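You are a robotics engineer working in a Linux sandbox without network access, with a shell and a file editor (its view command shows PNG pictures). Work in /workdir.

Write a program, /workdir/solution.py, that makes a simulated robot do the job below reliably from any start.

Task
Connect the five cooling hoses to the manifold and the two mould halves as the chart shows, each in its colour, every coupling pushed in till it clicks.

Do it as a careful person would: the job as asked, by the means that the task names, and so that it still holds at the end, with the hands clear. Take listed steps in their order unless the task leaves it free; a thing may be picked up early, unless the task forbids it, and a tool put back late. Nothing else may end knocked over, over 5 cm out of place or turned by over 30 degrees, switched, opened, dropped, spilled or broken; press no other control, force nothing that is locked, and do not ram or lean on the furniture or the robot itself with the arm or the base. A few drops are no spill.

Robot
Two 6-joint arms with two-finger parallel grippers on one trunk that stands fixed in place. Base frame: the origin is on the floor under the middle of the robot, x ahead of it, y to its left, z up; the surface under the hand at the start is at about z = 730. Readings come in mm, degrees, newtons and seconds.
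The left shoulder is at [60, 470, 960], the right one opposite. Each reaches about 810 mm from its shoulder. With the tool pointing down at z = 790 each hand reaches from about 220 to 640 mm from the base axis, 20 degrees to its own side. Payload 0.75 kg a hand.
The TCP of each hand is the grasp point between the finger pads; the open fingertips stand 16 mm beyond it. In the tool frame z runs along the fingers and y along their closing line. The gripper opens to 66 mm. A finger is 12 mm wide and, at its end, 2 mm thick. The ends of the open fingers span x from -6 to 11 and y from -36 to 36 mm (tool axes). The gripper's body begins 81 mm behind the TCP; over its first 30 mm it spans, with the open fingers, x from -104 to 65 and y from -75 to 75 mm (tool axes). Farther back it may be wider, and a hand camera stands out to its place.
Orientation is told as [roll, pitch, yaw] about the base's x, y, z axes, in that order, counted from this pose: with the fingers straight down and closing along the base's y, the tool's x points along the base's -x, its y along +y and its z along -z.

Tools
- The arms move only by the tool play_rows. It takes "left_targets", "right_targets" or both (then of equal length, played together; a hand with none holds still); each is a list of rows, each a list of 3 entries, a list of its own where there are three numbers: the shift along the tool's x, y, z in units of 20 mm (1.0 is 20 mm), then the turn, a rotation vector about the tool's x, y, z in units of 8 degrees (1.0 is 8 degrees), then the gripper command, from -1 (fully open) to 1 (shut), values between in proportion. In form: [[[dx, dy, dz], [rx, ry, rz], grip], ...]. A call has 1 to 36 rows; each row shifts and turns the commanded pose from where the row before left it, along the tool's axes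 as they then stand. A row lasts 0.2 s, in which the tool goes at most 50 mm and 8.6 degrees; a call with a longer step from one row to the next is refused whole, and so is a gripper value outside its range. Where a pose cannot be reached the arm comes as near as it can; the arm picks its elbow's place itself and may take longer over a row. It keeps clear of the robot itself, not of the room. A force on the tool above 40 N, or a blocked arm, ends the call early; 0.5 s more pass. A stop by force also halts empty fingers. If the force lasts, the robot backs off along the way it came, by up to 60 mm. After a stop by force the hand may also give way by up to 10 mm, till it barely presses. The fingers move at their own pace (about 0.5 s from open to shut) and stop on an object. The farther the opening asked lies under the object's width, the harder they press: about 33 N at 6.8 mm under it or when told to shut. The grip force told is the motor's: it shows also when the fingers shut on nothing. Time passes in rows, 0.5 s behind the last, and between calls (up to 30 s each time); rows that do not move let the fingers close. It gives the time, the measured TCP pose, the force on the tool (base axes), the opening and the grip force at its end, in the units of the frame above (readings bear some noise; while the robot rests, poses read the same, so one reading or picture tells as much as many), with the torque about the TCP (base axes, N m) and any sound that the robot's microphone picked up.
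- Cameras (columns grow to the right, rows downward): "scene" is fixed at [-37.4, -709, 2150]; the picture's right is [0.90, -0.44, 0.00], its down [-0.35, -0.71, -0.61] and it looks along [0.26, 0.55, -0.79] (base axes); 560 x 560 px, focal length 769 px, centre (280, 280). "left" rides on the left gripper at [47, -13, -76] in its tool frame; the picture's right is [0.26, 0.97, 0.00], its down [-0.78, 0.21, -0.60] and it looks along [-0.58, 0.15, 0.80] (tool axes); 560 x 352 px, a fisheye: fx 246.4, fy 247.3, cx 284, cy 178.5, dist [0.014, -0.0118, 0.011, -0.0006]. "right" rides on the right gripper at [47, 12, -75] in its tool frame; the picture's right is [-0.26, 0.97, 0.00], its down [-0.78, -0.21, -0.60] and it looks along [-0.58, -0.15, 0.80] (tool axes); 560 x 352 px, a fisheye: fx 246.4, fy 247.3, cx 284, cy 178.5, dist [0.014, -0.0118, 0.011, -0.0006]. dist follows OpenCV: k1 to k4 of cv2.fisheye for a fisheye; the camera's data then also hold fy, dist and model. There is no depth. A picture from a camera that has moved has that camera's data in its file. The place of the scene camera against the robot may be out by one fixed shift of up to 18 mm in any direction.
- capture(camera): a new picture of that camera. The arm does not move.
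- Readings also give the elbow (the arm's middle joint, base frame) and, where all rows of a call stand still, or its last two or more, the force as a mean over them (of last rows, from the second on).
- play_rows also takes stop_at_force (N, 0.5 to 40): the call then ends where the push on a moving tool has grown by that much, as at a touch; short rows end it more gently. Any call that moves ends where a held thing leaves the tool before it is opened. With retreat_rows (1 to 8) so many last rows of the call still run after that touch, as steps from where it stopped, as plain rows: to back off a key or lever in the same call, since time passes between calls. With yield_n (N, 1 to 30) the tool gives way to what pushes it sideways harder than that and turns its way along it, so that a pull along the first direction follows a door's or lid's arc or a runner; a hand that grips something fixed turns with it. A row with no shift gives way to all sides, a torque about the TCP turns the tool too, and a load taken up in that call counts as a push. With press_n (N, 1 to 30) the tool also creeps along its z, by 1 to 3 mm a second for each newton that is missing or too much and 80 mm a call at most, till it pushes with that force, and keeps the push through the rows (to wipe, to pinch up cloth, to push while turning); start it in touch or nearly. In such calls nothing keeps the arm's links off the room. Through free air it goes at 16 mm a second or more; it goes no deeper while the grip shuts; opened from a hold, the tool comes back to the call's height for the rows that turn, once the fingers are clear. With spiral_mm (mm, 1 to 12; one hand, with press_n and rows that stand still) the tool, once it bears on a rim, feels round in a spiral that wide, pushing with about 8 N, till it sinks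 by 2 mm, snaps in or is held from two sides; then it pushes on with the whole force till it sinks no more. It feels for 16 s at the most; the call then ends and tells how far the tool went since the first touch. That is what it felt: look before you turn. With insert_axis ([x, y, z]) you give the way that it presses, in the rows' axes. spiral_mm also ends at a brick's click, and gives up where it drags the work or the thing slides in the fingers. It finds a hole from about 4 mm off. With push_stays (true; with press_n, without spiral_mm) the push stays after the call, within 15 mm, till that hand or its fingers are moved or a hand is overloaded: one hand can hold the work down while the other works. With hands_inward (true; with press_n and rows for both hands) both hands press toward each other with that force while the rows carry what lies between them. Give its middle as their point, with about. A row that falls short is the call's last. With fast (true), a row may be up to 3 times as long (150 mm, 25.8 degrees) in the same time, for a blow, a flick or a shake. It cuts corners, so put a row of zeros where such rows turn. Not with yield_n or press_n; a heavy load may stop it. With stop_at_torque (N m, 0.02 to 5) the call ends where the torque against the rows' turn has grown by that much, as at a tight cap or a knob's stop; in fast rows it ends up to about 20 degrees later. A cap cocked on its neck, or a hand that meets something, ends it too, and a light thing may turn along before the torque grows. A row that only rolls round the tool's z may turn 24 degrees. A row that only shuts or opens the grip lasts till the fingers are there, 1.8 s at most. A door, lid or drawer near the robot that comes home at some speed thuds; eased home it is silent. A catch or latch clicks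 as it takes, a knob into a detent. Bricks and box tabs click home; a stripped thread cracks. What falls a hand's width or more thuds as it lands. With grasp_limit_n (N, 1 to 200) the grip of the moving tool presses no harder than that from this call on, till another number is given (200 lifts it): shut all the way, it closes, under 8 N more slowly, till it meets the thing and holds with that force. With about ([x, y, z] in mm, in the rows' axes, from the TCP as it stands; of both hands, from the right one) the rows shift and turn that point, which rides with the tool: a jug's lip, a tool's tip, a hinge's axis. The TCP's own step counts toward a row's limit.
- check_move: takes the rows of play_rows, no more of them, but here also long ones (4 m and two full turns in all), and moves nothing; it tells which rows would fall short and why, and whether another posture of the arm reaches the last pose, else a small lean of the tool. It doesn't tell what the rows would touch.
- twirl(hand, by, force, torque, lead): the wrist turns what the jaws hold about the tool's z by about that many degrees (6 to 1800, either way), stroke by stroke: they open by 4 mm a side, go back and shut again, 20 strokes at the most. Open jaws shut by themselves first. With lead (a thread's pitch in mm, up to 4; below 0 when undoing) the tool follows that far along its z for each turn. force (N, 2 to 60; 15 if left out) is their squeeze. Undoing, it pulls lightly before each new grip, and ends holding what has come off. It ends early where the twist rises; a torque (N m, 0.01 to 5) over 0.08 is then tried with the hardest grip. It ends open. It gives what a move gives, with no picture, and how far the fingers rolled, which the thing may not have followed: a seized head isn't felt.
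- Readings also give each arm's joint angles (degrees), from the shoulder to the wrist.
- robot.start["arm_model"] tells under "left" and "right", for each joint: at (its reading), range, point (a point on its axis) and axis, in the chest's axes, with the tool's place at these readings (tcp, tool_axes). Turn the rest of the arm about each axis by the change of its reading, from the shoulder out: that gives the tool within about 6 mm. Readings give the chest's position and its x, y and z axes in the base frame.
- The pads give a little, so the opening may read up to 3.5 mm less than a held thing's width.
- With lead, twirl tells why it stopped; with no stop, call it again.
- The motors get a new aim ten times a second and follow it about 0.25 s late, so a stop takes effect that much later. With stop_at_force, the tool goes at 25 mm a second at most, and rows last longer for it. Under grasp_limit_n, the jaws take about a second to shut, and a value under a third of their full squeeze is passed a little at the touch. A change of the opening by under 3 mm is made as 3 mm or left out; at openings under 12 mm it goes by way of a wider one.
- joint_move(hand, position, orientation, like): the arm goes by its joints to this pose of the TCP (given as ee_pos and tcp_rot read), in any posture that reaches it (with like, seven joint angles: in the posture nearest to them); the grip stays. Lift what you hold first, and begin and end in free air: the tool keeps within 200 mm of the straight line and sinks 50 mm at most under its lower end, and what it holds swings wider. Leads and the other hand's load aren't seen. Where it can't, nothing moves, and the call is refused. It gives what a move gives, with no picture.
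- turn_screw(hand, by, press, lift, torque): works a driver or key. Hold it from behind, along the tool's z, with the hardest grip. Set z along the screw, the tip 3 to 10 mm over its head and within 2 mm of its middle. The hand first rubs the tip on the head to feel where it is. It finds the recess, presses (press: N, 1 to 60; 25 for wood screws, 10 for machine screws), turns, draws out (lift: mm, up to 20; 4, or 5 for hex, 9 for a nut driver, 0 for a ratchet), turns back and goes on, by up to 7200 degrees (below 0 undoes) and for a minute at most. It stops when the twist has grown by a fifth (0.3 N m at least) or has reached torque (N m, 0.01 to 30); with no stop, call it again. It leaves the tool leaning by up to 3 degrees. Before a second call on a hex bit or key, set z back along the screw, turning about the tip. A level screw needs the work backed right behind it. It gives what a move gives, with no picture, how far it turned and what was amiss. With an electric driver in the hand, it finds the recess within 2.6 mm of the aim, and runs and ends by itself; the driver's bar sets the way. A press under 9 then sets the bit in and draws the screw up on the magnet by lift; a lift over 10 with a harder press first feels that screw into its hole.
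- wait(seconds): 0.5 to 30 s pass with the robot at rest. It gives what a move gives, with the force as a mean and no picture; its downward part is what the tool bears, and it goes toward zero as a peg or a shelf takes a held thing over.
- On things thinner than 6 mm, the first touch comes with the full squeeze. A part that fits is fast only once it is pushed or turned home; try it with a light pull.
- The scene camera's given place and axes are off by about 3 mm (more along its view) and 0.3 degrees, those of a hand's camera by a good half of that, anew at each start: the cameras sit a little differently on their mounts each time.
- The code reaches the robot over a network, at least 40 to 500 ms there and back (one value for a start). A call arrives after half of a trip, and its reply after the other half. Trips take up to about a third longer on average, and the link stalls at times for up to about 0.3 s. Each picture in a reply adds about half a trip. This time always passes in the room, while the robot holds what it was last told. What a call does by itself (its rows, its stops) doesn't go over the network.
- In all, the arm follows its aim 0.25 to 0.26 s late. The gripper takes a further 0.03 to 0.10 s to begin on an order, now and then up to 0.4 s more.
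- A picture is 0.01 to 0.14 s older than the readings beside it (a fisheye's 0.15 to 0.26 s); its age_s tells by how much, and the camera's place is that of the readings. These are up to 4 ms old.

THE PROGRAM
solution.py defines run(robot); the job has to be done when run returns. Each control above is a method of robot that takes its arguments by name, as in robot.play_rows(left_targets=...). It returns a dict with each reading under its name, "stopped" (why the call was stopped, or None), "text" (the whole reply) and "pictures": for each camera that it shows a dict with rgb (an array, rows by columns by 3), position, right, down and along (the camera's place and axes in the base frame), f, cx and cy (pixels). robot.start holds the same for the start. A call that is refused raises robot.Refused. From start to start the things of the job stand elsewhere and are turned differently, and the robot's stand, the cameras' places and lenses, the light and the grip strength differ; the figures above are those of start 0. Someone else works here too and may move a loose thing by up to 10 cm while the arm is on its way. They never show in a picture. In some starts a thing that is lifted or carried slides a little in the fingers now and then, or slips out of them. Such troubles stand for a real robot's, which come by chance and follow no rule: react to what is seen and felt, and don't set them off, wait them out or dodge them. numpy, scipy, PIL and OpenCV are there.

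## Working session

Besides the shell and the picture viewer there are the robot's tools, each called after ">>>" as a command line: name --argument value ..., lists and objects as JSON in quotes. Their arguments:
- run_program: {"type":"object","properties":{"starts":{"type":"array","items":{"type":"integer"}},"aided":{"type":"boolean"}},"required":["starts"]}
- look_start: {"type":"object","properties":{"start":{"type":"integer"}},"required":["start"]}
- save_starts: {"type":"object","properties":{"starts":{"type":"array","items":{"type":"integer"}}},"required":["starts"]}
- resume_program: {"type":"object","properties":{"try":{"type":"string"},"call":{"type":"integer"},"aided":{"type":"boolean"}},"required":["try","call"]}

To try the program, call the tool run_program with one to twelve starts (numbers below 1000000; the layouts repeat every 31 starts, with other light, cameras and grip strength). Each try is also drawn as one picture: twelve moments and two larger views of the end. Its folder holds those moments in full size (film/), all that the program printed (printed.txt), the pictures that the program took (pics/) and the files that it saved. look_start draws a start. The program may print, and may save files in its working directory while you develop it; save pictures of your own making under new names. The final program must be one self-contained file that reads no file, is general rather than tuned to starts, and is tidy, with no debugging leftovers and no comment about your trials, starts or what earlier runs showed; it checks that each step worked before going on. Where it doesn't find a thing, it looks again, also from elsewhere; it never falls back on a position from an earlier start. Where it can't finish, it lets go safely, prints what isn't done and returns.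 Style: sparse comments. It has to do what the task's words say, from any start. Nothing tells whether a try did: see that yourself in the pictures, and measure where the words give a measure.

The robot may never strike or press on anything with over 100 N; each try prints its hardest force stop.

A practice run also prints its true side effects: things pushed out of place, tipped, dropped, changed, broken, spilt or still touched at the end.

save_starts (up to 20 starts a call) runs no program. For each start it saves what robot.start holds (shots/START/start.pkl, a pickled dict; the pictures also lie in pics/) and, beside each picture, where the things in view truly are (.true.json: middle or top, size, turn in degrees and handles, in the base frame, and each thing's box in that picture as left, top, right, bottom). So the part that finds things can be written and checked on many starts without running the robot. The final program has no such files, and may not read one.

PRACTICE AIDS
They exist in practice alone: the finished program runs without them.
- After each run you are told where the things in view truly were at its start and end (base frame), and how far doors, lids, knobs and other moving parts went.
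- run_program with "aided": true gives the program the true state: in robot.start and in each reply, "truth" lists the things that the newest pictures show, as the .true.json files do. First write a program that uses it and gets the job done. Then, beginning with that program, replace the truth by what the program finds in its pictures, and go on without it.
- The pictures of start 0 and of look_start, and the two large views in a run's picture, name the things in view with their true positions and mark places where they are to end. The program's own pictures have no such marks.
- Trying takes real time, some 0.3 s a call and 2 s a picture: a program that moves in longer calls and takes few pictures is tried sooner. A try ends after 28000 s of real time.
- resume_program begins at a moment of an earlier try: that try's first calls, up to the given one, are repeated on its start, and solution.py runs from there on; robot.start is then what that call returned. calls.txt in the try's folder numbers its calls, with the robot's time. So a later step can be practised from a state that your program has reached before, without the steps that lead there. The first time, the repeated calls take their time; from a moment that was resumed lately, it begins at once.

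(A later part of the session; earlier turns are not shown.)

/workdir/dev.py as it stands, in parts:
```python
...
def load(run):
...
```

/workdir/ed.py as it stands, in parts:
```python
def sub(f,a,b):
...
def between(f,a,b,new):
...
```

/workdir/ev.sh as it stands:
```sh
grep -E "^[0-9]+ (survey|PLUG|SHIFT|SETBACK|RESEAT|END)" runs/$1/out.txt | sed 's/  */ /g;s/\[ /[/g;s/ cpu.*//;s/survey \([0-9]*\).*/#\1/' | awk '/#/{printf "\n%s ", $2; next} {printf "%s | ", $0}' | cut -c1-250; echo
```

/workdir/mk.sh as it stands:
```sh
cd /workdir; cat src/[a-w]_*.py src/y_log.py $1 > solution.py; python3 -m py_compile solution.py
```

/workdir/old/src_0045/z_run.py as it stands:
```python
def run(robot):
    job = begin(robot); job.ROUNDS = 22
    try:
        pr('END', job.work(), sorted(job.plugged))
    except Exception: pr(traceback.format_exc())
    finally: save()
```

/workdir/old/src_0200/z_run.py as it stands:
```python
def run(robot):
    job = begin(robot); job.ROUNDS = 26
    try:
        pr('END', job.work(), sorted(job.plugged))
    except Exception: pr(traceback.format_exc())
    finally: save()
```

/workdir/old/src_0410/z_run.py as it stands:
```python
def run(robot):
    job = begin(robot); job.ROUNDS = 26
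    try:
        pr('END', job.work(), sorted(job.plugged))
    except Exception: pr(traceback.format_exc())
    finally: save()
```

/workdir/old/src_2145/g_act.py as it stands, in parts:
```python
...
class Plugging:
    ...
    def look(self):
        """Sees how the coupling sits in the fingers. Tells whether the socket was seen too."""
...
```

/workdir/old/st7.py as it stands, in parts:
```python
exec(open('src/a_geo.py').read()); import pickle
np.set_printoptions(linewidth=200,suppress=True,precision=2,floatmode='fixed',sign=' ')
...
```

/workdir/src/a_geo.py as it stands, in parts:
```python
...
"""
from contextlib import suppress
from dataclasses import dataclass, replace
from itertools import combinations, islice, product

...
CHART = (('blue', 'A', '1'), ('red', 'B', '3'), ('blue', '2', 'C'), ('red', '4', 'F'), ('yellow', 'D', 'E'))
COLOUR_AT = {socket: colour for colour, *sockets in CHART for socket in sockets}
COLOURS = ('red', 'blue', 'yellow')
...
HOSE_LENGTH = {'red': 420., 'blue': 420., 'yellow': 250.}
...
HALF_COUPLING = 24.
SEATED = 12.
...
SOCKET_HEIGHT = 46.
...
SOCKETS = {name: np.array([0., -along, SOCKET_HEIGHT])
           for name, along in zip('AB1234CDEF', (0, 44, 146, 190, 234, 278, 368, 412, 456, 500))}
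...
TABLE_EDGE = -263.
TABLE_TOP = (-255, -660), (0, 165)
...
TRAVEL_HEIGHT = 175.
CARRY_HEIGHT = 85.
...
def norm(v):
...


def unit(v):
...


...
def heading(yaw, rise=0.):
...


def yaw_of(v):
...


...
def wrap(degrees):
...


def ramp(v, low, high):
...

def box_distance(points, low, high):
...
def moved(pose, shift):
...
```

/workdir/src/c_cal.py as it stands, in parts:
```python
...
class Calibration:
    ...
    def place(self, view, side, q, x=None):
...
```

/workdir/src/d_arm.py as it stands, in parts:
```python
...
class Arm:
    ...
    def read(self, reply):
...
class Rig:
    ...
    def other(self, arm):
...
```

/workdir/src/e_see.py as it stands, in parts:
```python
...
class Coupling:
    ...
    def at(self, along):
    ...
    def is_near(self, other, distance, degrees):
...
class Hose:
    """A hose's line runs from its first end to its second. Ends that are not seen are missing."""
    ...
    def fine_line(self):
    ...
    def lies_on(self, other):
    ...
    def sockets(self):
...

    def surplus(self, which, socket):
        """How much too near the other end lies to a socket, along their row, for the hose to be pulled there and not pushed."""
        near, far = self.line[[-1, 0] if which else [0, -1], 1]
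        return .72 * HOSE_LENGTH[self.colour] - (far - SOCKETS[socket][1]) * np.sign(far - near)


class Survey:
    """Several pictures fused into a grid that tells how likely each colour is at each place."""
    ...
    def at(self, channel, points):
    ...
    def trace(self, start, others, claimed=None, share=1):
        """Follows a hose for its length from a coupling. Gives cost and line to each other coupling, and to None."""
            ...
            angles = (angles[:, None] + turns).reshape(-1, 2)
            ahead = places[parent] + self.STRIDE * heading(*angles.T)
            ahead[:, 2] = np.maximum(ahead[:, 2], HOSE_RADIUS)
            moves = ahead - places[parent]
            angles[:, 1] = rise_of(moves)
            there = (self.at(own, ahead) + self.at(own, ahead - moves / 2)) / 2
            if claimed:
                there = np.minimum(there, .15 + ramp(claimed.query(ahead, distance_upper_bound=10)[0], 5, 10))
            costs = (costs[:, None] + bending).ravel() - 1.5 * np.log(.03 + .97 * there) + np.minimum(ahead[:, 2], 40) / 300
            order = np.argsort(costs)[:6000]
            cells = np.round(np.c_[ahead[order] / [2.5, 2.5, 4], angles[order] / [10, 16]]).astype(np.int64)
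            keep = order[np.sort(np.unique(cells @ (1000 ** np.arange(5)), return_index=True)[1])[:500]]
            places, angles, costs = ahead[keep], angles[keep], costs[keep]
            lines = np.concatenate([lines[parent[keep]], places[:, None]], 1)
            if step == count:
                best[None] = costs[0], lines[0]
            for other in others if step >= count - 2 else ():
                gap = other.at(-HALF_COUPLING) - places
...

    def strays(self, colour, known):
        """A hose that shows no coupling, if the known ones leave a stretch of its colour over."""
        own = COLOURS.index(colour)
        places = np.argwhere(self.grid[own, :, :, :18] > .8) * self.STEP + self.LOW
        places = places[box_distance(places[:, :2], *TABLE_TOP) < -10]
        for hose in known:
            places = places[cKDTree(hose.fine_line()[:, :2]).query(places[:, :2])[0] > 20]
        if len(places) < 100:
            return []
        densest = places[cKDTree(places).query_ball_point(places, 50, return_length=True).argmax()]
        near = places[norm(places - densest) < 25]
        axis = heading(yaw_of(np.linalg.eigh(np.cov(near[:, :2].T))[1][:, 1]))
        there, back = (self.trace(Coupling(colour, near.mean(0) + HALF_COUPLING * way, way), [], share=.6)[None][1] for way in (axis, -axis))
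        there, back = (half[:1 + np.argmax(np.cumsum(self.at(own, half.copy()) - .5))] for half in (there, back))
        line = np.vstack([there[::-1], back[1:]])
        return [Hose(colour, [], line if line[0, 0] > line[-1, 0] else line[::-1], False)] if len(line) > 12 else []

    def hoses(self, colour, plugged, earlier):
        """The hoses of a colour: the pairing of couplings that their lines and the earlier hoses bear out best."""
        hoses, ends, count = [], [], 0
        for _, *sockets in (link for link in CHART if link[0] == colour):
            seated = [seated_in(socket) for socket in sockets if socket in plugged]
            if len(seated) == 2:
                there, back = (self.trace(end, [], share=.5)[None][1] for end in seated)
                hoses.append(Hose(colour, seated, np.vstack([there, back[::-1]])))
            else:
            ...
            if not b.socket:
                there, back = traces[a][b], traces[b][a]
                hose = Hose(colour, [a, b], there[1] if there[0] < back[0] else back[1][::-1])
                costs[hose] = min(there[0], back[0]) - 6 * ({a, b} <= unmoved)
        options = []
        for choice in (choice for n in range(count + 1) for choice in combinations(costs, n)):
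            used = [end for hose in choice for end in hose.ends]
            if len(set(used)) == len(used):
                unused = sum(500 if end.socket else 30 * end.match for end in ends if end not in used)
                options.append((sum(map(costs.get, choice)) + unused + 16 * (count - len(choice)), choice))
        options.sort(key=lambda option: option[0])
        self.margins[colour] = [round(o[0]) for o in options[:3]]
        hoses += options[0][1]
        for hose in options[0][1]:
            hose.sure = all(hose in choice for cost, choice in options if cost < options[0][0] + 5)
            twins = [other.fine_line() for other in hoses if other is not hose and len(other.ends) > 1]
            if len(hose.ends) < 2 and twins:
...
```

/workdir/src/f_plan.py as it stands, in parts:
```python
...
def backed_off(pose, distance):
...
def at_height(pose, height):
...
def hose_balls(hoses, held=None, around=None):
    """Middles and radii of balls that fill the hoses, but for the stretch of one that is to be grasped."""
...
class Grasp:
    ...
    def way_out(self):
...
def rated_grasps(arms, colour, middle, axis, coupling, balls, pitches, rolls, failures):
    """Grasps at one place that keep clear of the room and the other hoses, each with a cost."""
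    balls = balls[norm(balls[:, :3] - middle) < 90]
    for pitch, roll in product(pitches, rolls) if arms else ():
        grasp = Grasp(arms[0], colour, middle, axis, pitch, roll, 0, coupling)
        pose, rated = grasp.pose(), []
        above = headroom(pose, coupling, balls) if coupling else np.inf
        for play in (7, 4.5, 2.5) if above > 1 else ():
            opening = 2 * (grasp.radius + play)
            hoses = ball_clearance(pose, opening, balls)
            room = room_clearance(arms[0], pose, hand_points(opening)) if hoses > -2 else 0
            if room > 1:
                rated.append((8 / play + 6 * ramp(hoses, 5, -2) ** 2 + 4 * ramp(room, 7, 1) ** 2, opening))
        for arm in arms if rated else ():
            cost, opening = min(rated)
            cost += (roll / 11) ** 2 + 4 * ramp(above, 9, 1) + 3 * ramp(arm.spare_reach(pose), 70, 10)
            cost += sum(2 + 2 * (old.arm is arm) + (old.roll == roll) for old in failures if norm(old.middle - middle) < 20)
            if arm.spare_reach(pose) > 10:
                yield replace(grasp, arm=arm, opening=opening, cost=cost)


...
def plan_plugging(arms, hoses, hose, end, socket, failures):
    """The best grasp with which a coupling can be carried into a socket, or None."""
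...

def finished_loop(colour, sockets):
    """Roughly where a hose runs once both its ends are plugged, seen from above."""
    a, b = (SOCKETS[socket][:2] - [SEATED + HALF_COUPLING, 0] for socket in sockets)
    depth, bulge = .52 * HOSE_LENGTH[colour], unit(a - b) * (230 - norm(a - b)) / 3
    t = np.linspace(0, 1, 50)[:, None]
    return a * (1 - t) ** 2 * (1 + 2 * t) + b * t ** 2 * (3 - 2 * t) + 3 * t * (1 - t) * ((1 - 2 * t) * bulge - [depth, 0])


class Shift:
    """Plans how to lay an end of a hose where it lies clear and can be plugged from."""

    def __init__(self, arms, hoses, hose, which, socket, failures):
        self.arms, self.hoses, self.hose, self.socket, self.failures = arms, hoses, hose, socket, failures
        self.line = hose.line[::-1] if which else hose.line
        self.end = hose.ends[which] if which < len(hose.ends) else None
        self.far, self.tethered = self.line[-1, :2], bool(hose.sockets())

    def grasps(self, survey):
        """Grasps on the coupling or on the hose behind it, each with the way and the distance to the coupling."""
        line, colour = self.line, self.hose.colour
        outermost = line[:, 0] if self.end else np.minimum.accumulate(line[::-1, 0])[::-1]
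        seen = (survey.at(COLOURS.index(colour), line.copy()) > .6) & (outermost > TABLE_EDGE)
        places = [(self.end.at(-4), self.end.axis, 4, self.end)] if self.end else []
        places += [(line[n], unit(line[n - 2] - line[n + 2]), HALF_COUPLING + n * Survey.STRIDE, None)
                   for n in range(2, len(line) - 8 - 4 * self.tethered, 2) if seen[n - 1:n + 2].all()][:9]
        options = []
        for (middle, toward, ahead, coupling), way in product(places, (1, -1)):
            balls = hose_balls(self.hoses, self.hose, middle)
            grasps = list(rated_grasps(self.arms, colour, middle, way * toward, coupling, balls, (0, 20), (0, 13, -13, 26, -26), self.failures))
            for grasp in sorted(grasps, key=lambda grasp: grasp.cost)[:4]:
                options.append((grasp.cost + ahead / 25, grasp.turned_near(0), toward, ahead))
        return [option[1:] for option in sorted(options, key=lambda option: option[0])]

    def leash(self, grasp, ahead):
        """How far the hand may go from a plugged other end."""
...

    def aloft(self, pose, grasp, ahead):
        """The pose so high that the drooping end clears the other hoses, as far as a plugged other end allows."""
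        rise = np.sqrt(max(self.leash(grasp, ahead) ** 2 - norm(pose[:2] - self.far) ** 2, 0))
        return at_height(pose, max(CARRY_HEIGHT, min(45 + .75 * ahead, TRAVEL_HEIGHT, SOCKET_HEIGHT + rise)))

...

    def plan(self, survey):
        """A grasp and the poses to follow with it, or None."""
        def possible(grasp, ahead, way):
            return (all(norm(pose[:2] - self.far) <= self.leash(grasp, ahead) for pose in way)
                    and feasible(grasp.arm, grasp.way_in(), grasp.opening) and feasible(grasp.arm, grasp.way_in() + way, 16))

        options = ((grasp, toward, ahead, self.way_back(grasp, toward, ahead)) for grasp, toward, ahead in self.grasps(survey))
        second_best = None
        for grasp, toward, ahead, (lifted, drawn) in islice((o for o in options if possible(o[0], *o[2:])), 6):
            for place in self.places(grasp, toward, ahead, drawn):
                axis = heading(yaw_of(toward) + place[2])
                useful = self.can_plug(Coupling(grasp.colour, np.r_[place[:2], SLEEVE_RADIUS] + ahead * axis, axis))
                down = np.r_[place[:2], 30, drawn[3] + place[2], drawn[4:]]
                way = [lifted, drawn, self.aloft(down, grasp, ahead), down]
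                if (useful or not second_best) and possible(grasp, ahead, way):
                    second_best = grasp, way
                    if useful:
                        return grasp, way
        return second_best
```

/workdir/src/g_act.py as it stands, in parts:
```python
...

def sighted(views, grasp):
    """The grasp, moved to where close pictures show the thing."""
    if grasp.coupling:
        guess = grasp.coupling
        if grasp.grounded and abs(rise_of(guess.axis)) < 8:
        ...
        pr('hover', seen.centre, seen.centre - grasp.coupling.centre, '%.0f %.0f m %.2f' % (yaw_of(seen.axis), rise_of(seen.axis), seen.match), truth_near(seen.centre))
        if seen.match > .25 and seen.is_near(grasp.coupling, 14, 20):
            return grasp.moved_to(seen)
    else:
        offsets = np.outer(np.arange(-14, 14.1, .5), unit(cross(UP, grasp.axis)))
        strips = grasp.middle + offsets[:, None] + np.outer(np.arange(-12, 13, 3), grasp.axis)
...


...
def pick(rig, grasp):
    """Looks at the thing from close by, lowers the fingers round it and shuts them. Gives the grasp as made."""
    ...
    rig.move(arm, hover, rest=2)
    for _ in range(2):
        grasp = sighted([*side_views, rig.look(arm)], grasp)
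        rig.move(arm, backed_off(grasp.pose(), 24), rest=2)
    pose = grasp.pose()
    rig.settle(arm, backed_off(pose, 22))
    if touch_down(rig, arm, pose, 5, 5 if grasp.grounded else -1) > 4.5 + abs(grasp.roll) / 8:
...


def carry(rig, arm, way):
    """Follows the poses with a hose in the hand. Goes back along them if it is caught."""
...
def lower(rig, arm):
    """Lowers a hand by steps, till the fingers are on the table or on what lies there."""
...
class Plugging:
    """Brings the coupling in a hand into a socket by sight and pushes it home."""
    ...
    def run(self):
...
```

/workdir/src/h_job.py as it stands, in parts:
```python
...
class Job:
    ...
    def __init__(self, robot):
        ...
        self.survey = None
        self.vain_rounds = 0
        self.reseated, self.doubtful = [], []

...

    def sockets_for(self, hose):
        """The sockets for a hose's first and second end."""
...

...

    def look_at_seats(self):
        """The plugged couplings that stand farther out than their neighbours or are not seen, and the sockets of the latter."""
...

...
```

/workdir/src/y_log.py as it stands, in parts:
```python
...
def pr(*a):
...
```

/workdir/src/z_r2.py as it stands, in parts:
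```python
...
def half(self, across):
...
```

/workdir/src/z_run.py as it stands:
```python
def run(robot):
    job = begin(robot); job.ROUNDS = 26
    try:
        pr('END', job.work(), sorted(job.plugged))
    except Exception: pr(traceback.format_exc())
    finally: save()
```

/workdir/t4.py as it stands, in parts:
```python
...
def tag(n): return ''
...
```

View /workdir/v/a.png

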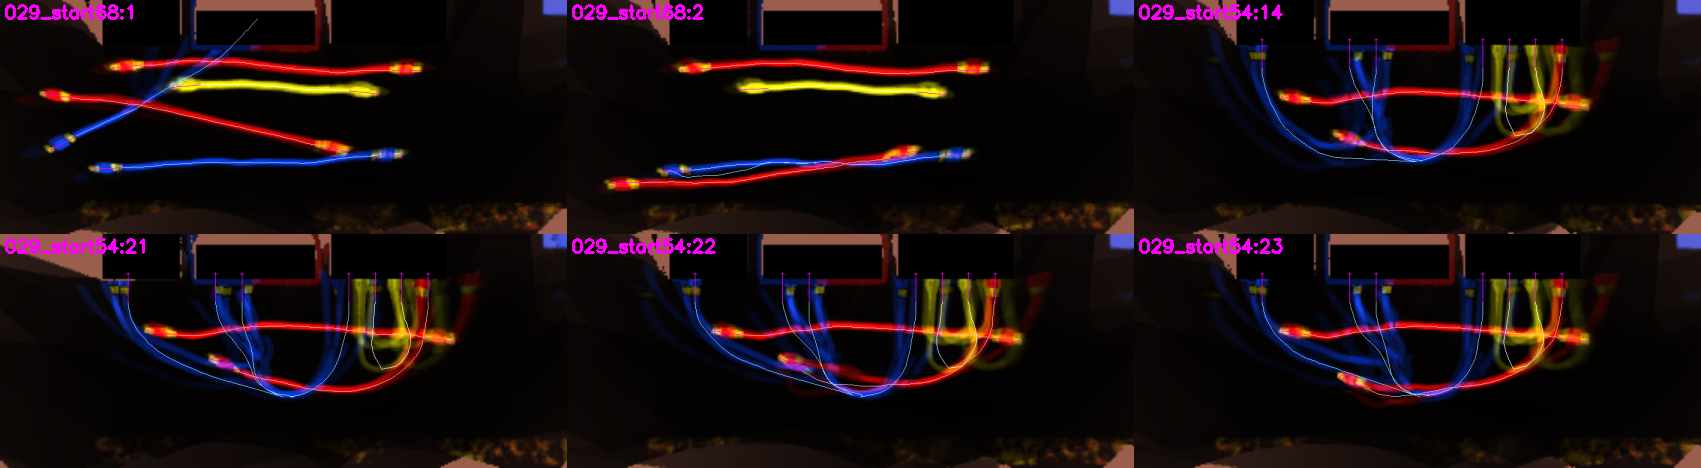

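```bash
cd /workdir; python3 t4.py 027_start62:1 027_start53:1 029_start46:1 027_start62:2 027_start53:2 029_start46:2 2>&1 | grep -E "==|SHIFT|PLUG|False" | cut -c1-220; for r in 027_start62 027_start53 029_start46; do sh ev.sh $r | head -5; done; python3 - <<'E'
import json
for s in (6,15,0,22,23):
    T=json.load(open('/workdir/shots/%d/pics/000_scene.true.json'%s))
    T=T['things'] if isinstance(T,dict) and 'things' in T else T
    print(s,[ (t['name'],t.get('centre')) for t in T if 'coupling' in t['name'] and t['centre'][0]>440], [(t['name'],t.get('centre') or t.get('top')) for t in T if 'manifold' in t['name']][:1])
E
```

```text
== 027_start62:1
SHIFT red 1 left False [ -28.2 -130.     8.8   42.1   20.   -13. ] 22.0 by [-239.  -106.9  175.    42.1   20.     0. ] 175.0 to [-165.  -130.    30.    87.1   20.     0. ] 
== 027_start53:1
SHIFT yellow 1 left False [ -18.8 -299.7    9.2  -37.8   26.1   13. ] 22.0 by [-144.2 -313.6  123.   -37.8   20.     0. ] 123.0 to [-195.  -325.    30.   -97.8   20.     0. ] 
== 029_start46:1
PLUG yellow E left [ -84.4 -360.6    9.7  -90.5   21.5    7. ] 25.0 
== 027_start62:2
SHIFT yellow 0 left False [-181.7 -273.5   18.3  -84.1   25.5   13. ] 22.0 by [-203.  -176.5  123.   -84.1   20.     0. ] 123.0 to [-135.  -265.    30.   -84.1   20.     0. ] 
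== 027_start53:2
PLUG yellow E right [-214.4 -425.5    1.4 -105.4   22.2    0. ] 30.0 
== 029_start46:2
PLUG yellow D left [-143.4 -254.4   11.5   87.2   19.8   14. ] 30.0 

#1 26 SHIFT red 1 left False [-28.2 -130. 8.8 43.4 20. -13. ] 22.0 by [-239. -106.3 85. 43.4 20. 0. ] to [-165. -130. 30. 73.4 20. 0. ] | 
#2 61 SHIFT yellow 0 left False [-181.4 -274. 16.8 -84.1 5.5 13. ] 22.0 by [-198.3 -230.2 85. -84.1 0. 0. ] to [-135. -235. 30. -84.1 0. 0. ] | 
#3 93 PLUG yellow E left [-120.7 -333.6 8.9 -82.7 26.4 0. ] 30.0 | 
#4 138 PLUG yellow D right [-195.5 -269. 13.3 102.4 18.1 -14. ] 21.0 | 

#1 28 SHIFT yellow 1 left False [-33.2 -285.5 9.3 -53.4 28.1 13. ] 22.0 by [-159. -315.3 85. -53.4 20. 0. ] to [-195. -310. 30. -98.4 20. 0. ] | 
#2 60 PLUG yellow E right [-214.4 -425.5 1.4 -105.4 22.2 0. ] 30.0 | 118 SETBACK the coupling did not click | 123 RESEAT E [-17.2 -455.7 46.1] | 
#3 149 PLUG yellow D left [-155.1 -251.5 10.1 87.2 19.4 20. ] 30.0 | 
#4 206 PLUG red F right [-96.4 -552.3 4.5 -92.3 21.2 0. ] 30.0 | 

#1 28 PLUG yellow E left [-84.5 -360.5 9.7 -90.5 21.5 7. ] 25.0 | 
#2 73 SHIFT yellow 1 right False [-132.6 -391. 17.1 110.2 8. 0. ] 22.0 by [-104.1 -468.5 145.6 110.2 20. 0. ] 96.67923079926598 to [-105. -370. 30. 95.2 20. 0. ] | 
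#3 101 PLUG yellow D right [-132.1 -274.9 9.2 80.6 27.8 -7. ] 21.0 | 
#4 158 SHIFT red 1 left False [-27.7 -161.6 79.3 -54.5 22.7 0. ] 22.0 by [-199. -207.9 168. -54.5 0. 0. ] 168.0 to [-120. -175. 30. -84.5 0. 0. ] | 
6 [('blue hose coupling', [545.0, 166.0, 820.0])] []
15 [('red hose coupling', [587.0, 91.0, 820.0]), ('red hose coupling', [446.0, 381.0, 738.0]), ('red hose coupling', [449.0, -87.0, 738.0])] []
0 [('red hose coupling', [474.0, 488.0, 738.0]), ('red hose coupling', [662.0, 286.0, 795.0]), ('yellow hose coupling', [472.0, 38.0, 738.0])] []
22 [('red hose coupling', [475.0, 279.0, 738.0]), ('yellow hose coupling', [585.0, 45.0, 738.0])] []
23 [('blue hose coupling', [472.0, 270.0, 739.0])] []
```

View /workdir/v/a.png

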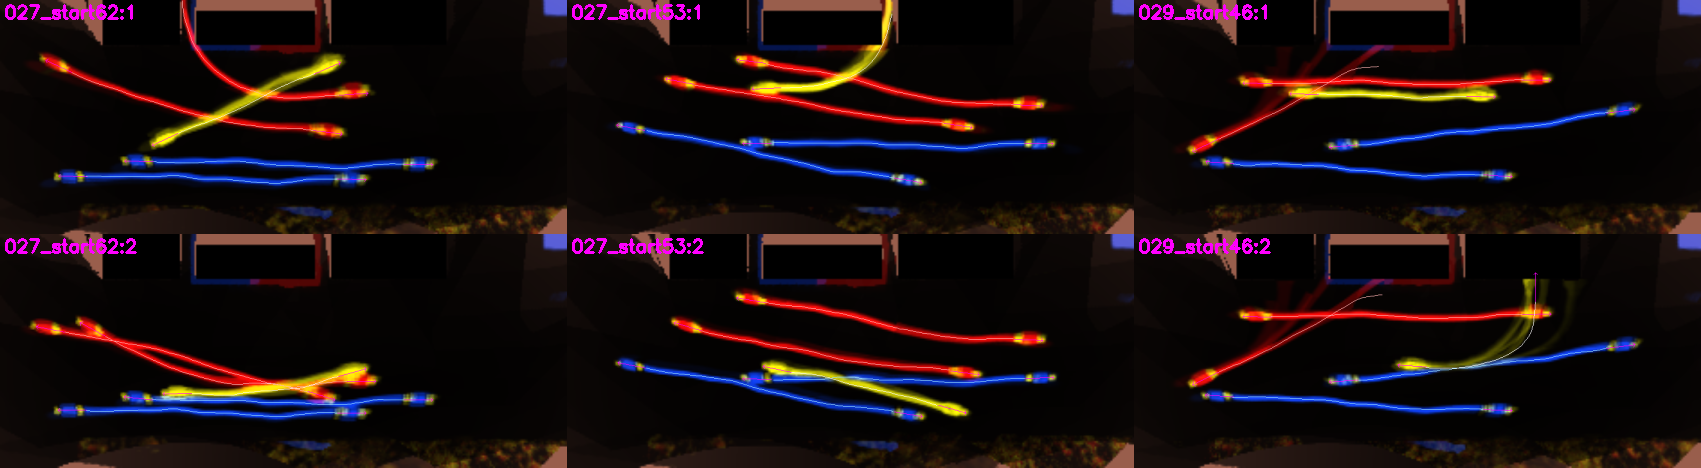

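```bash
cd /workdir; python3 - <<'E'
exec(open('/workdir/ed.py').read())
sub('a_geo.py',"from contextlib import suppress\nfrom dataclasses import dataclass, replace\n","from collections import Counter\nfrom contextlib import suppress\nfrom dataclasses import dataclass, replace\nfrom functools import lru_cache\n")

# --- seeing
sub('e_see.py',"""    def surplus(self, which, socket):
        \"\"\"How much too near the other end lies to a socket, along their row, for the hose to be pulled there and not pushed.\"\"\"
        near, far = self.line[[-1, 0] if which else [0, -1], 1]
        return .72 * HOSE_LENGTH[self.colour] - (far - SOCKETS[socket][1]) * np.sign(far - near)
""","""    def line_from(self, which):
        return self.line[::-1] if which else self.line
""")
sub('e_see.py',"""            costs = (costs[:, None] + bending).ravel() - 1.5 * np.log(.03 + .97 * there) + np.minimum(ahead[:, 2], 40) / 300
""","""            height = np.minimum(ahead[:, 2], 40) / 300 + 3 * ramp(ahead[:, 2], 105, 125)
            costs = (costs[:, None] + bending).ravel() - 1.5 * np.log(.03 + .97 * there) + height
""")
sub('e_see.py',"unused = sum(500 if end.socket else 30 * end.match for end in ends if end not in used)","unused = sum(500 if end.socket else 30 * end.match + 100 * end.match ** 6 for end in ends if end not in used)")
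between('e_see.py',"    def strays(self","    def hoses(self",'''    def strays(self, colour, known):
        """A hose that shows no coupling, if the known ones leave a stretch of its colour over."""
        own = COLOURS.index(colour)
        claimed = cKDTree(np.vstack([hose.fine_line() for hose in known] + [self.LOW]) * [1, 1, 0])
        places = np.argwhere(self.grid[own, :, :, :18] > .8) * self.STEP + self.LOW
        places = places[(box_distance(places[:, :2], *TABLE_TOP) < -10) & (claimed.query(places * [1, 1, 0])[0] > 20)]
        if len(places) < 100:
            return []
        densest = places[cKDTree(places).query_ball_point(places, 50, return_length=True).argmax()]
        near = places[norm(places - densest) < 25]
        axis = heading(yaw_of(np.linalg.eigh(np.cov(near[:, :2].T))[1][:, 1]))
        there, back = (self.trace(Coupling(colour, near.mean(0) + HALF_COUPLING * way, way), [], share=.6)[None][1] for way in (axis, -axis))
        there, back = (half[:1 + np.argmax(np.cumsum(self.at(own, half.copy()) - .5))] for half in (there, back))
        line = np.vstack([there[::-1], back[1:]])
        if np.sum(claimed.query(line * [1, 1, 0])[0] > 10) < max(12, .6 * len(line)):
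            return []
        return [Hose(colour, [], line if line[0, 0] > line[-1, 0] else line[::-1], False)]

''')

# --- planning
between('f_plan.py',"def finished_loop(","class Shift:",'''# ---------------------------------------------------------------- the order of the work

def loop_depth(socket):
    """How far a finished hose stands out from the sockets' face."""
    return 73 + .3 * HOSE_LENGTH[COLOUR_AT[socket]]


@lru_cache
def finished_loop(first, second):
    """Roughly where a hose runs once both its ends are plugged, seen from above."""
    a, b = (SOCKETS[socket][:2] - [SEATED + HALF_COUPLING, 0] for socket in (first, second))
    depth, bulge = (loop_depth(first) + a[0]) / .75, unit(a - b) * (230 - norm(a - b)) / 3
    t = np.linspace(0, 1, 50)[:, None]
    return a * (1 - t) ** 2 * (1 + 2 * t) + b * t ** 2 * (3 - 2 * t) + 3 * t * (1 - t) * ((1 - 2 * t) * bulge - [depth, 0])


def snag_cost(line, far, socket, legs):
    """How badly the end at a line's start gets hooked, on its way to a socket, by legs of loops that it passes under."""
    harmless, cost = sorted((far[1], SOCKETS[socket][1])), 0
    for leg in legs:
        along = SOCKETS[leg][1]
        x, y, z = line[np.abs(line[:, 1] - along).argmin()]
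        if abs(y - along) < 20 and z < max(10, 52 + .22 * x):
            cost += 10 * ramp(abs(along - np.clip(along, *harmless)), 20, 100) * ramp(x + loop_depth(leg), 10, 45)
    return cost


def end_of(line):
    return line[0] + HALF_COUPLING * unit(line[0] - line[2])


@dataclass(eq=False)
class Move:
    """One end of a hose goes to a socket. Its costs: snags, the end lying under a loop, and all that follows."""
    hose: Hose
    which: int
    socket: str
    snags: float
    cover: float
    sequel: float = 0.
    pushing: bool = False

    SHIFT = 6.

    def cost(self):
        return min(self.snags + self.cover, self.SHIFT) + self.sequel


class Order:
    """Estimates the cost of the work that is left, which depends on the order of the hoses and the link that each gets."""

    def __init__(self, hoses):
        self.unfinished = frozenset(hose for hose in hoses if len(hose.sockets()) < 2)
        self.plugged = {socket for hose in hoses for socket in hose.sockets()}
        self.legs = frozenset(self.plugged - {socket for hose in self.unfinished for socket in hose.sockets()})
        self.riders = {hose: {other for other in self.unfinished - {hose} if other.lies_on(hose)} for hose in self.unfinished}
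        self.least = lru_cache(None)(lambda hoses, legs: min(map(Move.cost, self.moves(hoses, legs)), default=0))

    @staticmethod
    def move(hose, which, socket, line, far, legs):
        gaps = [norm(finished_loop(a, b) - end_of(line)[:2]).min() for _, a, b in CHART if a in legs]
        return Move(hose, which, socket, snag_cost(line, far, socket, legs), Move.SHIFT * ramp(min(gaps, default=99), 35, 15))

    def first_move(self, hose, which, link, legs):
        """The move of a loose hose's end. It pulls the other end along the row, or pushes it if that lies too near."""
        line, socket = hose.line_from(which), link[which]
        move = self.move(hose, which, socket, line, line[-1], legs)
        way = np.sign(line[-1, 1] - line[0, 1])
        pushed = .72 * HOSE_LENGTH[hose.colour] - way * (line[-1, 1] - SOCKETS[socket][1])
        pulled = int(np.clip(-pushed / Survey.STRIDE, 0, len(line) - 5))
        tail = line[::-1][pulled:pulled + len(line) // 2] + [-15, way * max(pushed, 0), 0]
        second = self.move(hose, 1 - which, link[1 - which], tail, SOCKETS[socket], legs)
        move.pushing = pushed > 80 or end_of(line[::-1])[0] > 0
        move.sequel = second.cost() + 8 * ramp(pushed, -30, 100) + 10 * move.pushing
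        return move

    def moves(self, hoses, legs):
        """All ways to go on with these hoses left and these legs of finished loops."""
        for hose, (colour, *link) in product(hoses, CHART):
            if colour != hose.colour or set(link) & (self.plugged | legs) != set(hose.sockets()):
                continue
            if hose.sockets():
                (socket,), line = set(link) - set(hose.sockets()), hose.line_from(1)
                moves = [self.move(hose, 1, socket, line, line[-1], legs)]
            else:
                link = link if hose.line[0, 1] > hose.line[-1, 1] else link[::-1]
                moves = [self.first_move(hose, which, link, legs) for which in (0, 1)]
            for move in moves:
                move.sequel += 3 * len(self.riders[hose] & hoses) + self.least(hoses - {hose}, legs | set(link))
                yield move


''')
sub('f_plan.py','''    def __init__(self, arms, hoses, hose, which, socket, failures):
        self.arms, self.hoses, self.hose, self.socket, self.failures = arms, hoses, hose, socket, failures
        self.line = hose.line[::-1] if which else hose.line
        self.end = hose.ends[which] if which < len(hose.ends) else None
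        self.far, self.tethered = self.line[-1, :2], bool(hose.sockets())
''','''    def __init__(self, arms, hoses, legs, move, failures):
        self.arms, self.hoses, self.legs, self.failures = arms, hoses, legs, failures
        self.hose, self.socket, self.snagged = move.hose, move.socket, move.snags > 1
        self.line, self.end = move.hose.line_from(move.which), move.hose.end(move.which)
        self.far, self.tethered = self.line[-1, :2], bool(move.hose.sockets())
''')
sub('e_see.py','''    def line_from(self, which):''','''    def end(self, which):
        return self.ends[which] if which < len(self.ends) else None

    def line_from(self, which):''')
sub('f_plan.py','''        places = [(self.end.at(-4), self.end.axis, 4, self.end)] if self.end else []
        places += [(line[n], unit(line[n - 2] - line[n + 2]), HALF_COUPLING + n * Survey.STRIDE, None)
                   for n in range(2, len(line) - 8 - 4 * self.tethered, 2) if seen[n - 1:n + 2].all()][:9]
        options = []
        for (middle, toward, ahead, coupling), way in product(places, (1, -1)):
            balls = hose_balls(self.hoses, self.hose, middle)
''','''        places = [(self.end.at(-4), self.end.axis, 4, self.end)] if self.end else []
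        places += [(line[n], unit(line[n - 2] - line[n + 2]), HALF_COUPLING + n * Survey.STRIDE, None)
                   for n in range(2, len(line) - 8 - 4 * self.tethered, 2) if seen[n - 1:n + 2].all()][:11]
        options = []
        for (middle, toward, ahead, coupling), way in product(places, (1, -1)):
            balls = hose_balls(self.hoses, self.hose, middle)
            snags = snag_cost(line[int(ahead / Survey.STRIDE):], self.far, self.socket, self.legs)
''')
sub('f_plan.py',"options.append((grasp.cost + ahead / 25, ","options.append((grasp.cost + ahead / 25 + 2 * snags, ")
between('f_plan.py',"    def aloft(self","    def plan(self",'''    def aloft(self, pose, grasp, ahead, extra=0):
        """The pose so high that the drooping end clears the other hoses, as far as a plugged other end allows."""
        rise = np.sqrt(max(self.leash(grasp, ahead) ** 2 - norm(pose[:2] - self.far) ** 2, 0))
        return at_height(pose, max(CARRY_HEIGHT, min(45 + .75 * ahead + extra, TRAVEL_HEIGHT, SOCKET_HEIGHT + rise)))

    def way_back(self, grasp, toward, ahead):
        """Poses that lift the end and draw it back from under other hoses, or out from behind the sockets' face."""
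        lifted, drawn = grasp.way_out()
        drawn = moved(drawn, -heading(yaw_of(toward)) * min(ahead + 10, 75) * (grasp.coupling is None))
        if self.line[0, 0] > 0:
            drawn[:2] = min(max(-ahead - 35, -180), drawn[0]), self.line[self.line[:, 0] > 0][-1, 1]
            drawn[3] += wrap(yaw_of(drawn[:2] - self.far) - yaw_of(lifted[:2] - self.far))
        drawn[:2] = drawn[:2].clip(np.add(TABLE_TOP[0], 15), np.subtract(TABLE_TOP[1], (70, 15)))
        drawn[2] = max(lifted[2], self.aloft(drawn, grasp, ahead, 60 * self.snagged)[2])
        return [lifted, drawn]

''')
sub('f_plan.py',"down = np.r_[place[:2], 30, drawn[3] + place[2], drawn[4:]]","down = np.r_[place[:2], 30, lifted[3] + place[2], drawn[4:]]")
sub('f_plan.py',"cost += sum(2 + 2 * (old.arm is arm) + (old.roll == roll) for old","cost += sum(3 + 3 * (old.arm is arm) + (old.roll == roll) for old")

# --- acting
sub('g_act.py','''def sighted(views, grasp):
    """The grasp, moved to where close pictures show the thing."""''','''def sighted(views, grasp, within):
    """The grasp, moved to where close pictures show the thing."""''')
sub('g_act.py',"seen.is_near(grasp.coupling, 14, 20)","seen.is_near(grasp.coupling, within, 20)")
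sub('g_act.py',"np.arange(-14, 14.1, .5)","np.arange(-within, within + .1, .5)")
sub('g_act.py','''    for _ in range(2):
        grasp = sighted([*side_views, rig.look(arm)], grasp)
        rig.move(arm, backed_off(grasp.pose(), 24), rest=2)
    pose = grasp.pose()
''','''    grasp = sighted([*side_views, rig.look(arm)], grasp, 14)
    rig.move(arm, backed_off(grasp.pose(), 24), rest=2)
    with suppress(Setback):
        grasp = sighted([*side_views, rig.look(arm)], grasp, 8)
    pose = grasp.pose()
    rig.move(arm, backed_off(pose, 24), rest=2)
''')

between('h_job.py',"    def sockets_for(self","    def look_at_seats(",'''    def options(self, moves):
        """The cheapest moves, each with a cost and a grasp to plug its end at once, or with none to shift the end first."""
        for move in sorted(moves, key=Move.cost)[:8]:
            hose, end = move.hose, move.hose.end(move.which)
            if move.pushing and self.vain_rounds < 8:
                continue
            cost = move.sequel - hose.line[:, 0].mean() / 100 + 3 * (not hose.sure)
            yield cost + Move.SHIFT + 1.5 * (1 + self.shifts[move.socket]), move, None
            known = end and (hose.sure or not hose.sockets())
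            grasp = known and plan_plugging(self.rig.arms, self.hoses, hose, end, move.socket, self.failures)
            pr('  option', hose.colour, move.which, move.socket, '%.0f' % hose.line[:, 0].mean(), 'snags %.1f cover %.1f sequel %.1f' % (move.snags, move.cover, move.sequel), grasp and '%s %.1f' % (grasp.arm.side, grasp.cost))
            if grasp:
                yield cost + move.snags + .4 * grasp.cost, move, grasp

    def plug(self, grasp, socket):
        pr('PLUG', grasp.colour, socket, grasp.arm.side, grasp.pose(), grasp.opening, tag('plug' + socket))
        self.failures.append(grasp)
        Plugging(self.rig, pick(self.rig, grasp), socket).run()
        self.failures.pop()
        self.reseated.clear()
        self.shifts.clear()
        self.vain_rounds = 0

    def shift(self, grasp, way, socket):
        """Lays an end that is hidden, snagged, hemmed in or out of reach at a better place."""
        pr('SHIFT', grasp.colour, socket, grasp.arm.side, grasp.coupling is not None, grasp.pose(), grasp.opening, 'by', way[1][:4], '%.0f' % way[2][2], 'to', way[-1][:4], tag('shift'))
        self.failures.append(grasp)
        self.shifts[socket] += 1
        pick(self.rig, grasp)
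        carry(self.rig, grasp.arm, way[:-1])
        lower(self.rig, grasp.arm)
        grasp.arm.laden = False

    def step(self):
        """Makes the cheapest move. Hoses that are begun, behind the sockets' face or at the table's edge go first."""
        self.vain_rounds += 1
        order = Order(self.hoses)
        moves = list(order.moves(order.unfinished, order.legs))
        pressing = ([move for move in moves if move.hose.sockets()],
                    [move for move in moves if move.hose.line[:, 0].max() > 5],
                    [move for move in moves if move.hose.line[:, 0].min() < TABLE_EDGE + 18])
        for group in (*pressing, moves) if self.vain_rounds % 5 else (moves,):
            for _, move, grasp in sorted(self.options(group), key=lambda option: option[0]):
                if grasp:
                    return self.plug(grasp, move.socket)
                plan = Shift(self.rig.arms, self.hoses, order.legs, move, self.failures).plan(self.survey)
                if plan:
                    return self.shift(*plan, move.socket)

''')
sub('h_job.py',"        self.vain_rounds = 0\n        self.reseated, self.doubtful","        self.vain_rounds, self.shifts = 0, Counter()\n        self.reseated, self.doubtful")
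E
cat ed.py; sh mk.sh src/z_run.py; python3 t4.py 029_start54:1 029_start54:6 029_start50:1 029_start50:3 029_start68:1 029_start54:14 2>&1 | cut -c1-220
```

```text
def sub(f,a,b):
    f='/workdir/src/'+f; s=open(f).read(); assert s.count(a)==1,(f,a,s.count(a)); open(f,'w').write(s.replace(a,b))
def between(f,a,b,new):
    f='/workdir/src/'+f; s=open(f).read(); i=s.index(a); j=s.index(b,i) if b else len(s); open(f,'w').write(s[:i]+new+s[j:])
== 029_start54:1
   red True [-49.3  -6.3  11.3] 84 m1.06 [-100.4 -467.8   12. ] -94 m1.06 
   red True [-141.4  -50.7   12.2] 88 m1.06 [-157.2 -515.1   12.4] -93 m1.04 
   blue True [-199.9 -489.1   12.6] -96 m1.04 [   9.2 -102.3    9.6] 31 m1.02 
   blue True [-210.8 -431.2   13.1] -92 m0.96 [-185.9   33.    12. ] 85 m0.86 
   yellow True [ -38.2 -313.7   11.3] -70 m1.06 [-91.  -26.3  12.9] 91 m1.06 
  option yellow 0 E -77 snags 0.0 cover 0.0 sequel 15.5 left 8.2
  option red 0 B -148 snags 0.0 cover 0.0 sequel 18.5 left 1.2
  option red 1 F -148 snags 0.0 cover 0.0 sequel 18.5 right 1.1
  option red 0 B -75 snags 0.0 cover 0.0 sequel 18.5 left 1.7
  option red 1 F -75 snags 0.0 cover 0.0 sequel 18.5 right 1.8
  option blue 1 2 -135 snags 0.0 cover 0.0 sequel 18.5 None
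  option blue 1 A -135 snags 0.0 cover 0.0 sequel 20.1 None
  option blue 0 C -202 snags 0.0 cover 0.0 sequel 21.0 left 9.8
PLUG yellow E left [ -39.7 -309.8   12.1  -70.2   18.1    7. ] 30.0 
time 4.1
== 029_start54:6
   red True [-48.5  -5.7  10.3] 84 m1.06 [-100.1 -468.4    9.8] -95 m0.45 
   red True [-141.9  -46.5   10.2] 81 m1.06 [-159.3 -510.6   10.7] -86 m1.06 
   blue True [-213.  -534.7   10.7] -99 m1.06 [ -37.6 -113.5   10.2] 52 m1.05 
   blue True [-186.9   33.2   10.3] 85 m1.05 [-210.7 -431.6    9.4] -94 m1.02 
  option red 1 F -162 snags 0.0 cover 0.0 sequel 9.7 right 1.1
  option blue 1 2 -152 snags 0.0 cover 0.0 sequel 11.1 left 8.0
  option red 0 B -73 snags 0.0 cover 0.0 sequel 13.9 left 2.1
  option red 0 B -162 snags 0.0 cover 0.0 sequel 15.7 left 1.2
  option red 1 F -73 snags 0.0 cover 6.0 sequel 9.7 None
  option blue 0 C -152 snags 0.0 cover 0.0 sequel 16.3 right 3.8
  option blue 0 A -201 snags 0.0 cover 0.0 sequel 16.9 left 1.2
  option blue 1 A -152 snags 0.0 cover 0.0 sequel 17.6 left 8.1
PLUG red F right [-159.6 -506.7   10.4  -86.3   21.1    0. ] 30.0 
time 2.0
== 029_start50:1
   red True [-110.3   23.7    9.6] 86 m1.06 [-139.  -441.3    8.8] -94 m1.06 
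   red True [ -42.4 -488.7    9.7] -91 m1.06 [-40.4 -22.    9.2] 89 m1.06 
   blue True [-216.2 -541.7    8.7] -95 m1.06 [-184.   -76.9   10.3] 85 m1.06 
   blue True [-230.1 -427.4    8.3] -95 m1.06 [-203.4   37.7   10.1] 87 m1.06 
   yellow True [-79.5 -69.1   9.2] 90 m1.07 [ -78.7 -366.     9.3] -90 m1.06 
  option yellow 1 E -79 snags 0.0 cover 0.0 sequel 8.2 left 7.9
  option red 1 F -126 snags 0.0 cover 0.0 sequel 12.2 right 1.7
  option red 0 F -43 snags 0.0 cover 0.0 sequel 12.2 right 2.8
  option red 0 B -126 snags 0.0 cover 0.0 sequel 13.0 left 1.2
  option red 1 B -43 snags 0.0 cover 0.0 sequel 13.0 left 2.9
  option blue 1 A -201 snags 0.0 cover 0.0 sequel 14.6 left 2.0
  option blue 1 2 -201 snags 0.0 cover 0.0 sequel 18.0 left 1.9
  option red 1 3 -126 snags 0.0 cover 0.0 sequel 19.0 left 1.1
PLUG yellow E left [ -78.8 -361.6   10.2  -89.9   21.3    7. ] 30.0 
time 2.6
== 029_start50:3
   red True [-111.    22.1    9.4] 84 m1.06 [-142.3 -439.4   10.5] -88 m0.83 
   red True [-39.1 -23.5   9.3] 89 m1.06 [ -43.9 -487.5   12. ] -91 m0.67 
   blue True [-217.2 -540.3    9.9] -95 m1.06 [-183.4  -77.1   10.3] 85 m0.93 
   blue True [-231.  -426.3   10. ] -95 m1.06 [-202.4   37.9    9.5] 86 m1.06 
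  option red 1 F -42 snags 0.0 cover 4.4 sequel 6.4 None
  option red 0 B -133 snags 0.0 cover 0.0 sequel 11.3 left 1.2
  option red 1 F -133 snags 0.0 cover 6.0 sequel 6.4 None
  option red 0 B -42 snags 0.0 cover 0.0 sequel 16.6 left 2.9
  option blue 1 2 -201 snags 0.0 cover 0.0 sequel 16.8 left 1.8
  option blue 1 A -201 snags 0.0 cover 0.0 sequel 18.1 left 1.9
  option blue 0 C -201 snags 0.0 cover 0.0 sequel 20.3 right 5.1
  option blue 0 C -217 snags 0.0 cover 0.0 sequel 21.7 left 9.6
PLUG red B left [-111.5   18.3    9.1   83.8   20.9    0. ] 30.0 
time 1.7
== 029_start68:1
   red True [-172.  -343.    11.5] -100 m1.06 [-83.1 118.8   4.9] 82 m1.06 
   red True [ -41.  -463.5    9.6] -90 m1.06 [-34.5   2.1   6.7] 96 m1.06 
   blue True [-162.5  108.     7.5] 119 m1.05 [  70.8 -237.    91.3]
   blue True [-182.3 -433.    11.1] -87 m1.06 [-204.1   34.3    7.6] 92 m1.06 
   yellow True [ -77.6 -392.7    9.2] -95 m1.06 [-66.9 -97.    6.2] 95 m1.05 
  option blue 1 C -52 snags 0.0 cover 0.0 sequel 24.8 None
  option blue 1 1 -52 snags 0.0 cover 0.0 sequel 27.7 None
SHIFT blue C left False [ -45.  -113.    56.3  -61.1   28.     0. ] 22.0 by [-180.  -180.2  175.   -95. ] 175 to [-165.  -160.    30.   -76.1] 
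time 0.7
== 029_start54:14
   red True F 0 m1.00 [-155.5 -143.4    9.5] 72 m0.78 
   red True [-88.7 -55.4   9.5] 82 m1.06 [-100.  -518.2   12.1] -98 m1.06 
  option red 1 4 -147 snags 11.8 cover 6.0 sequel 6.0 left 1.1
SHIFT red 4 right False [-177.6 -344.1    7.6   94.    18.     0. ] 22.0 by [-171.2 -435.9  175.    94. ] 141 to [-120. -325.   30.   94.] 
time 1.0
```

```bash
cd /workdir; sed -i 's/job.ROUNDS = 26/job.ROUNDS = 28/' src/z_run.py; sh mk.sh src/z_run.py; python3 -c "import ast;ast.parse(open('solution.py').read())"
```

```text
(no output)
```

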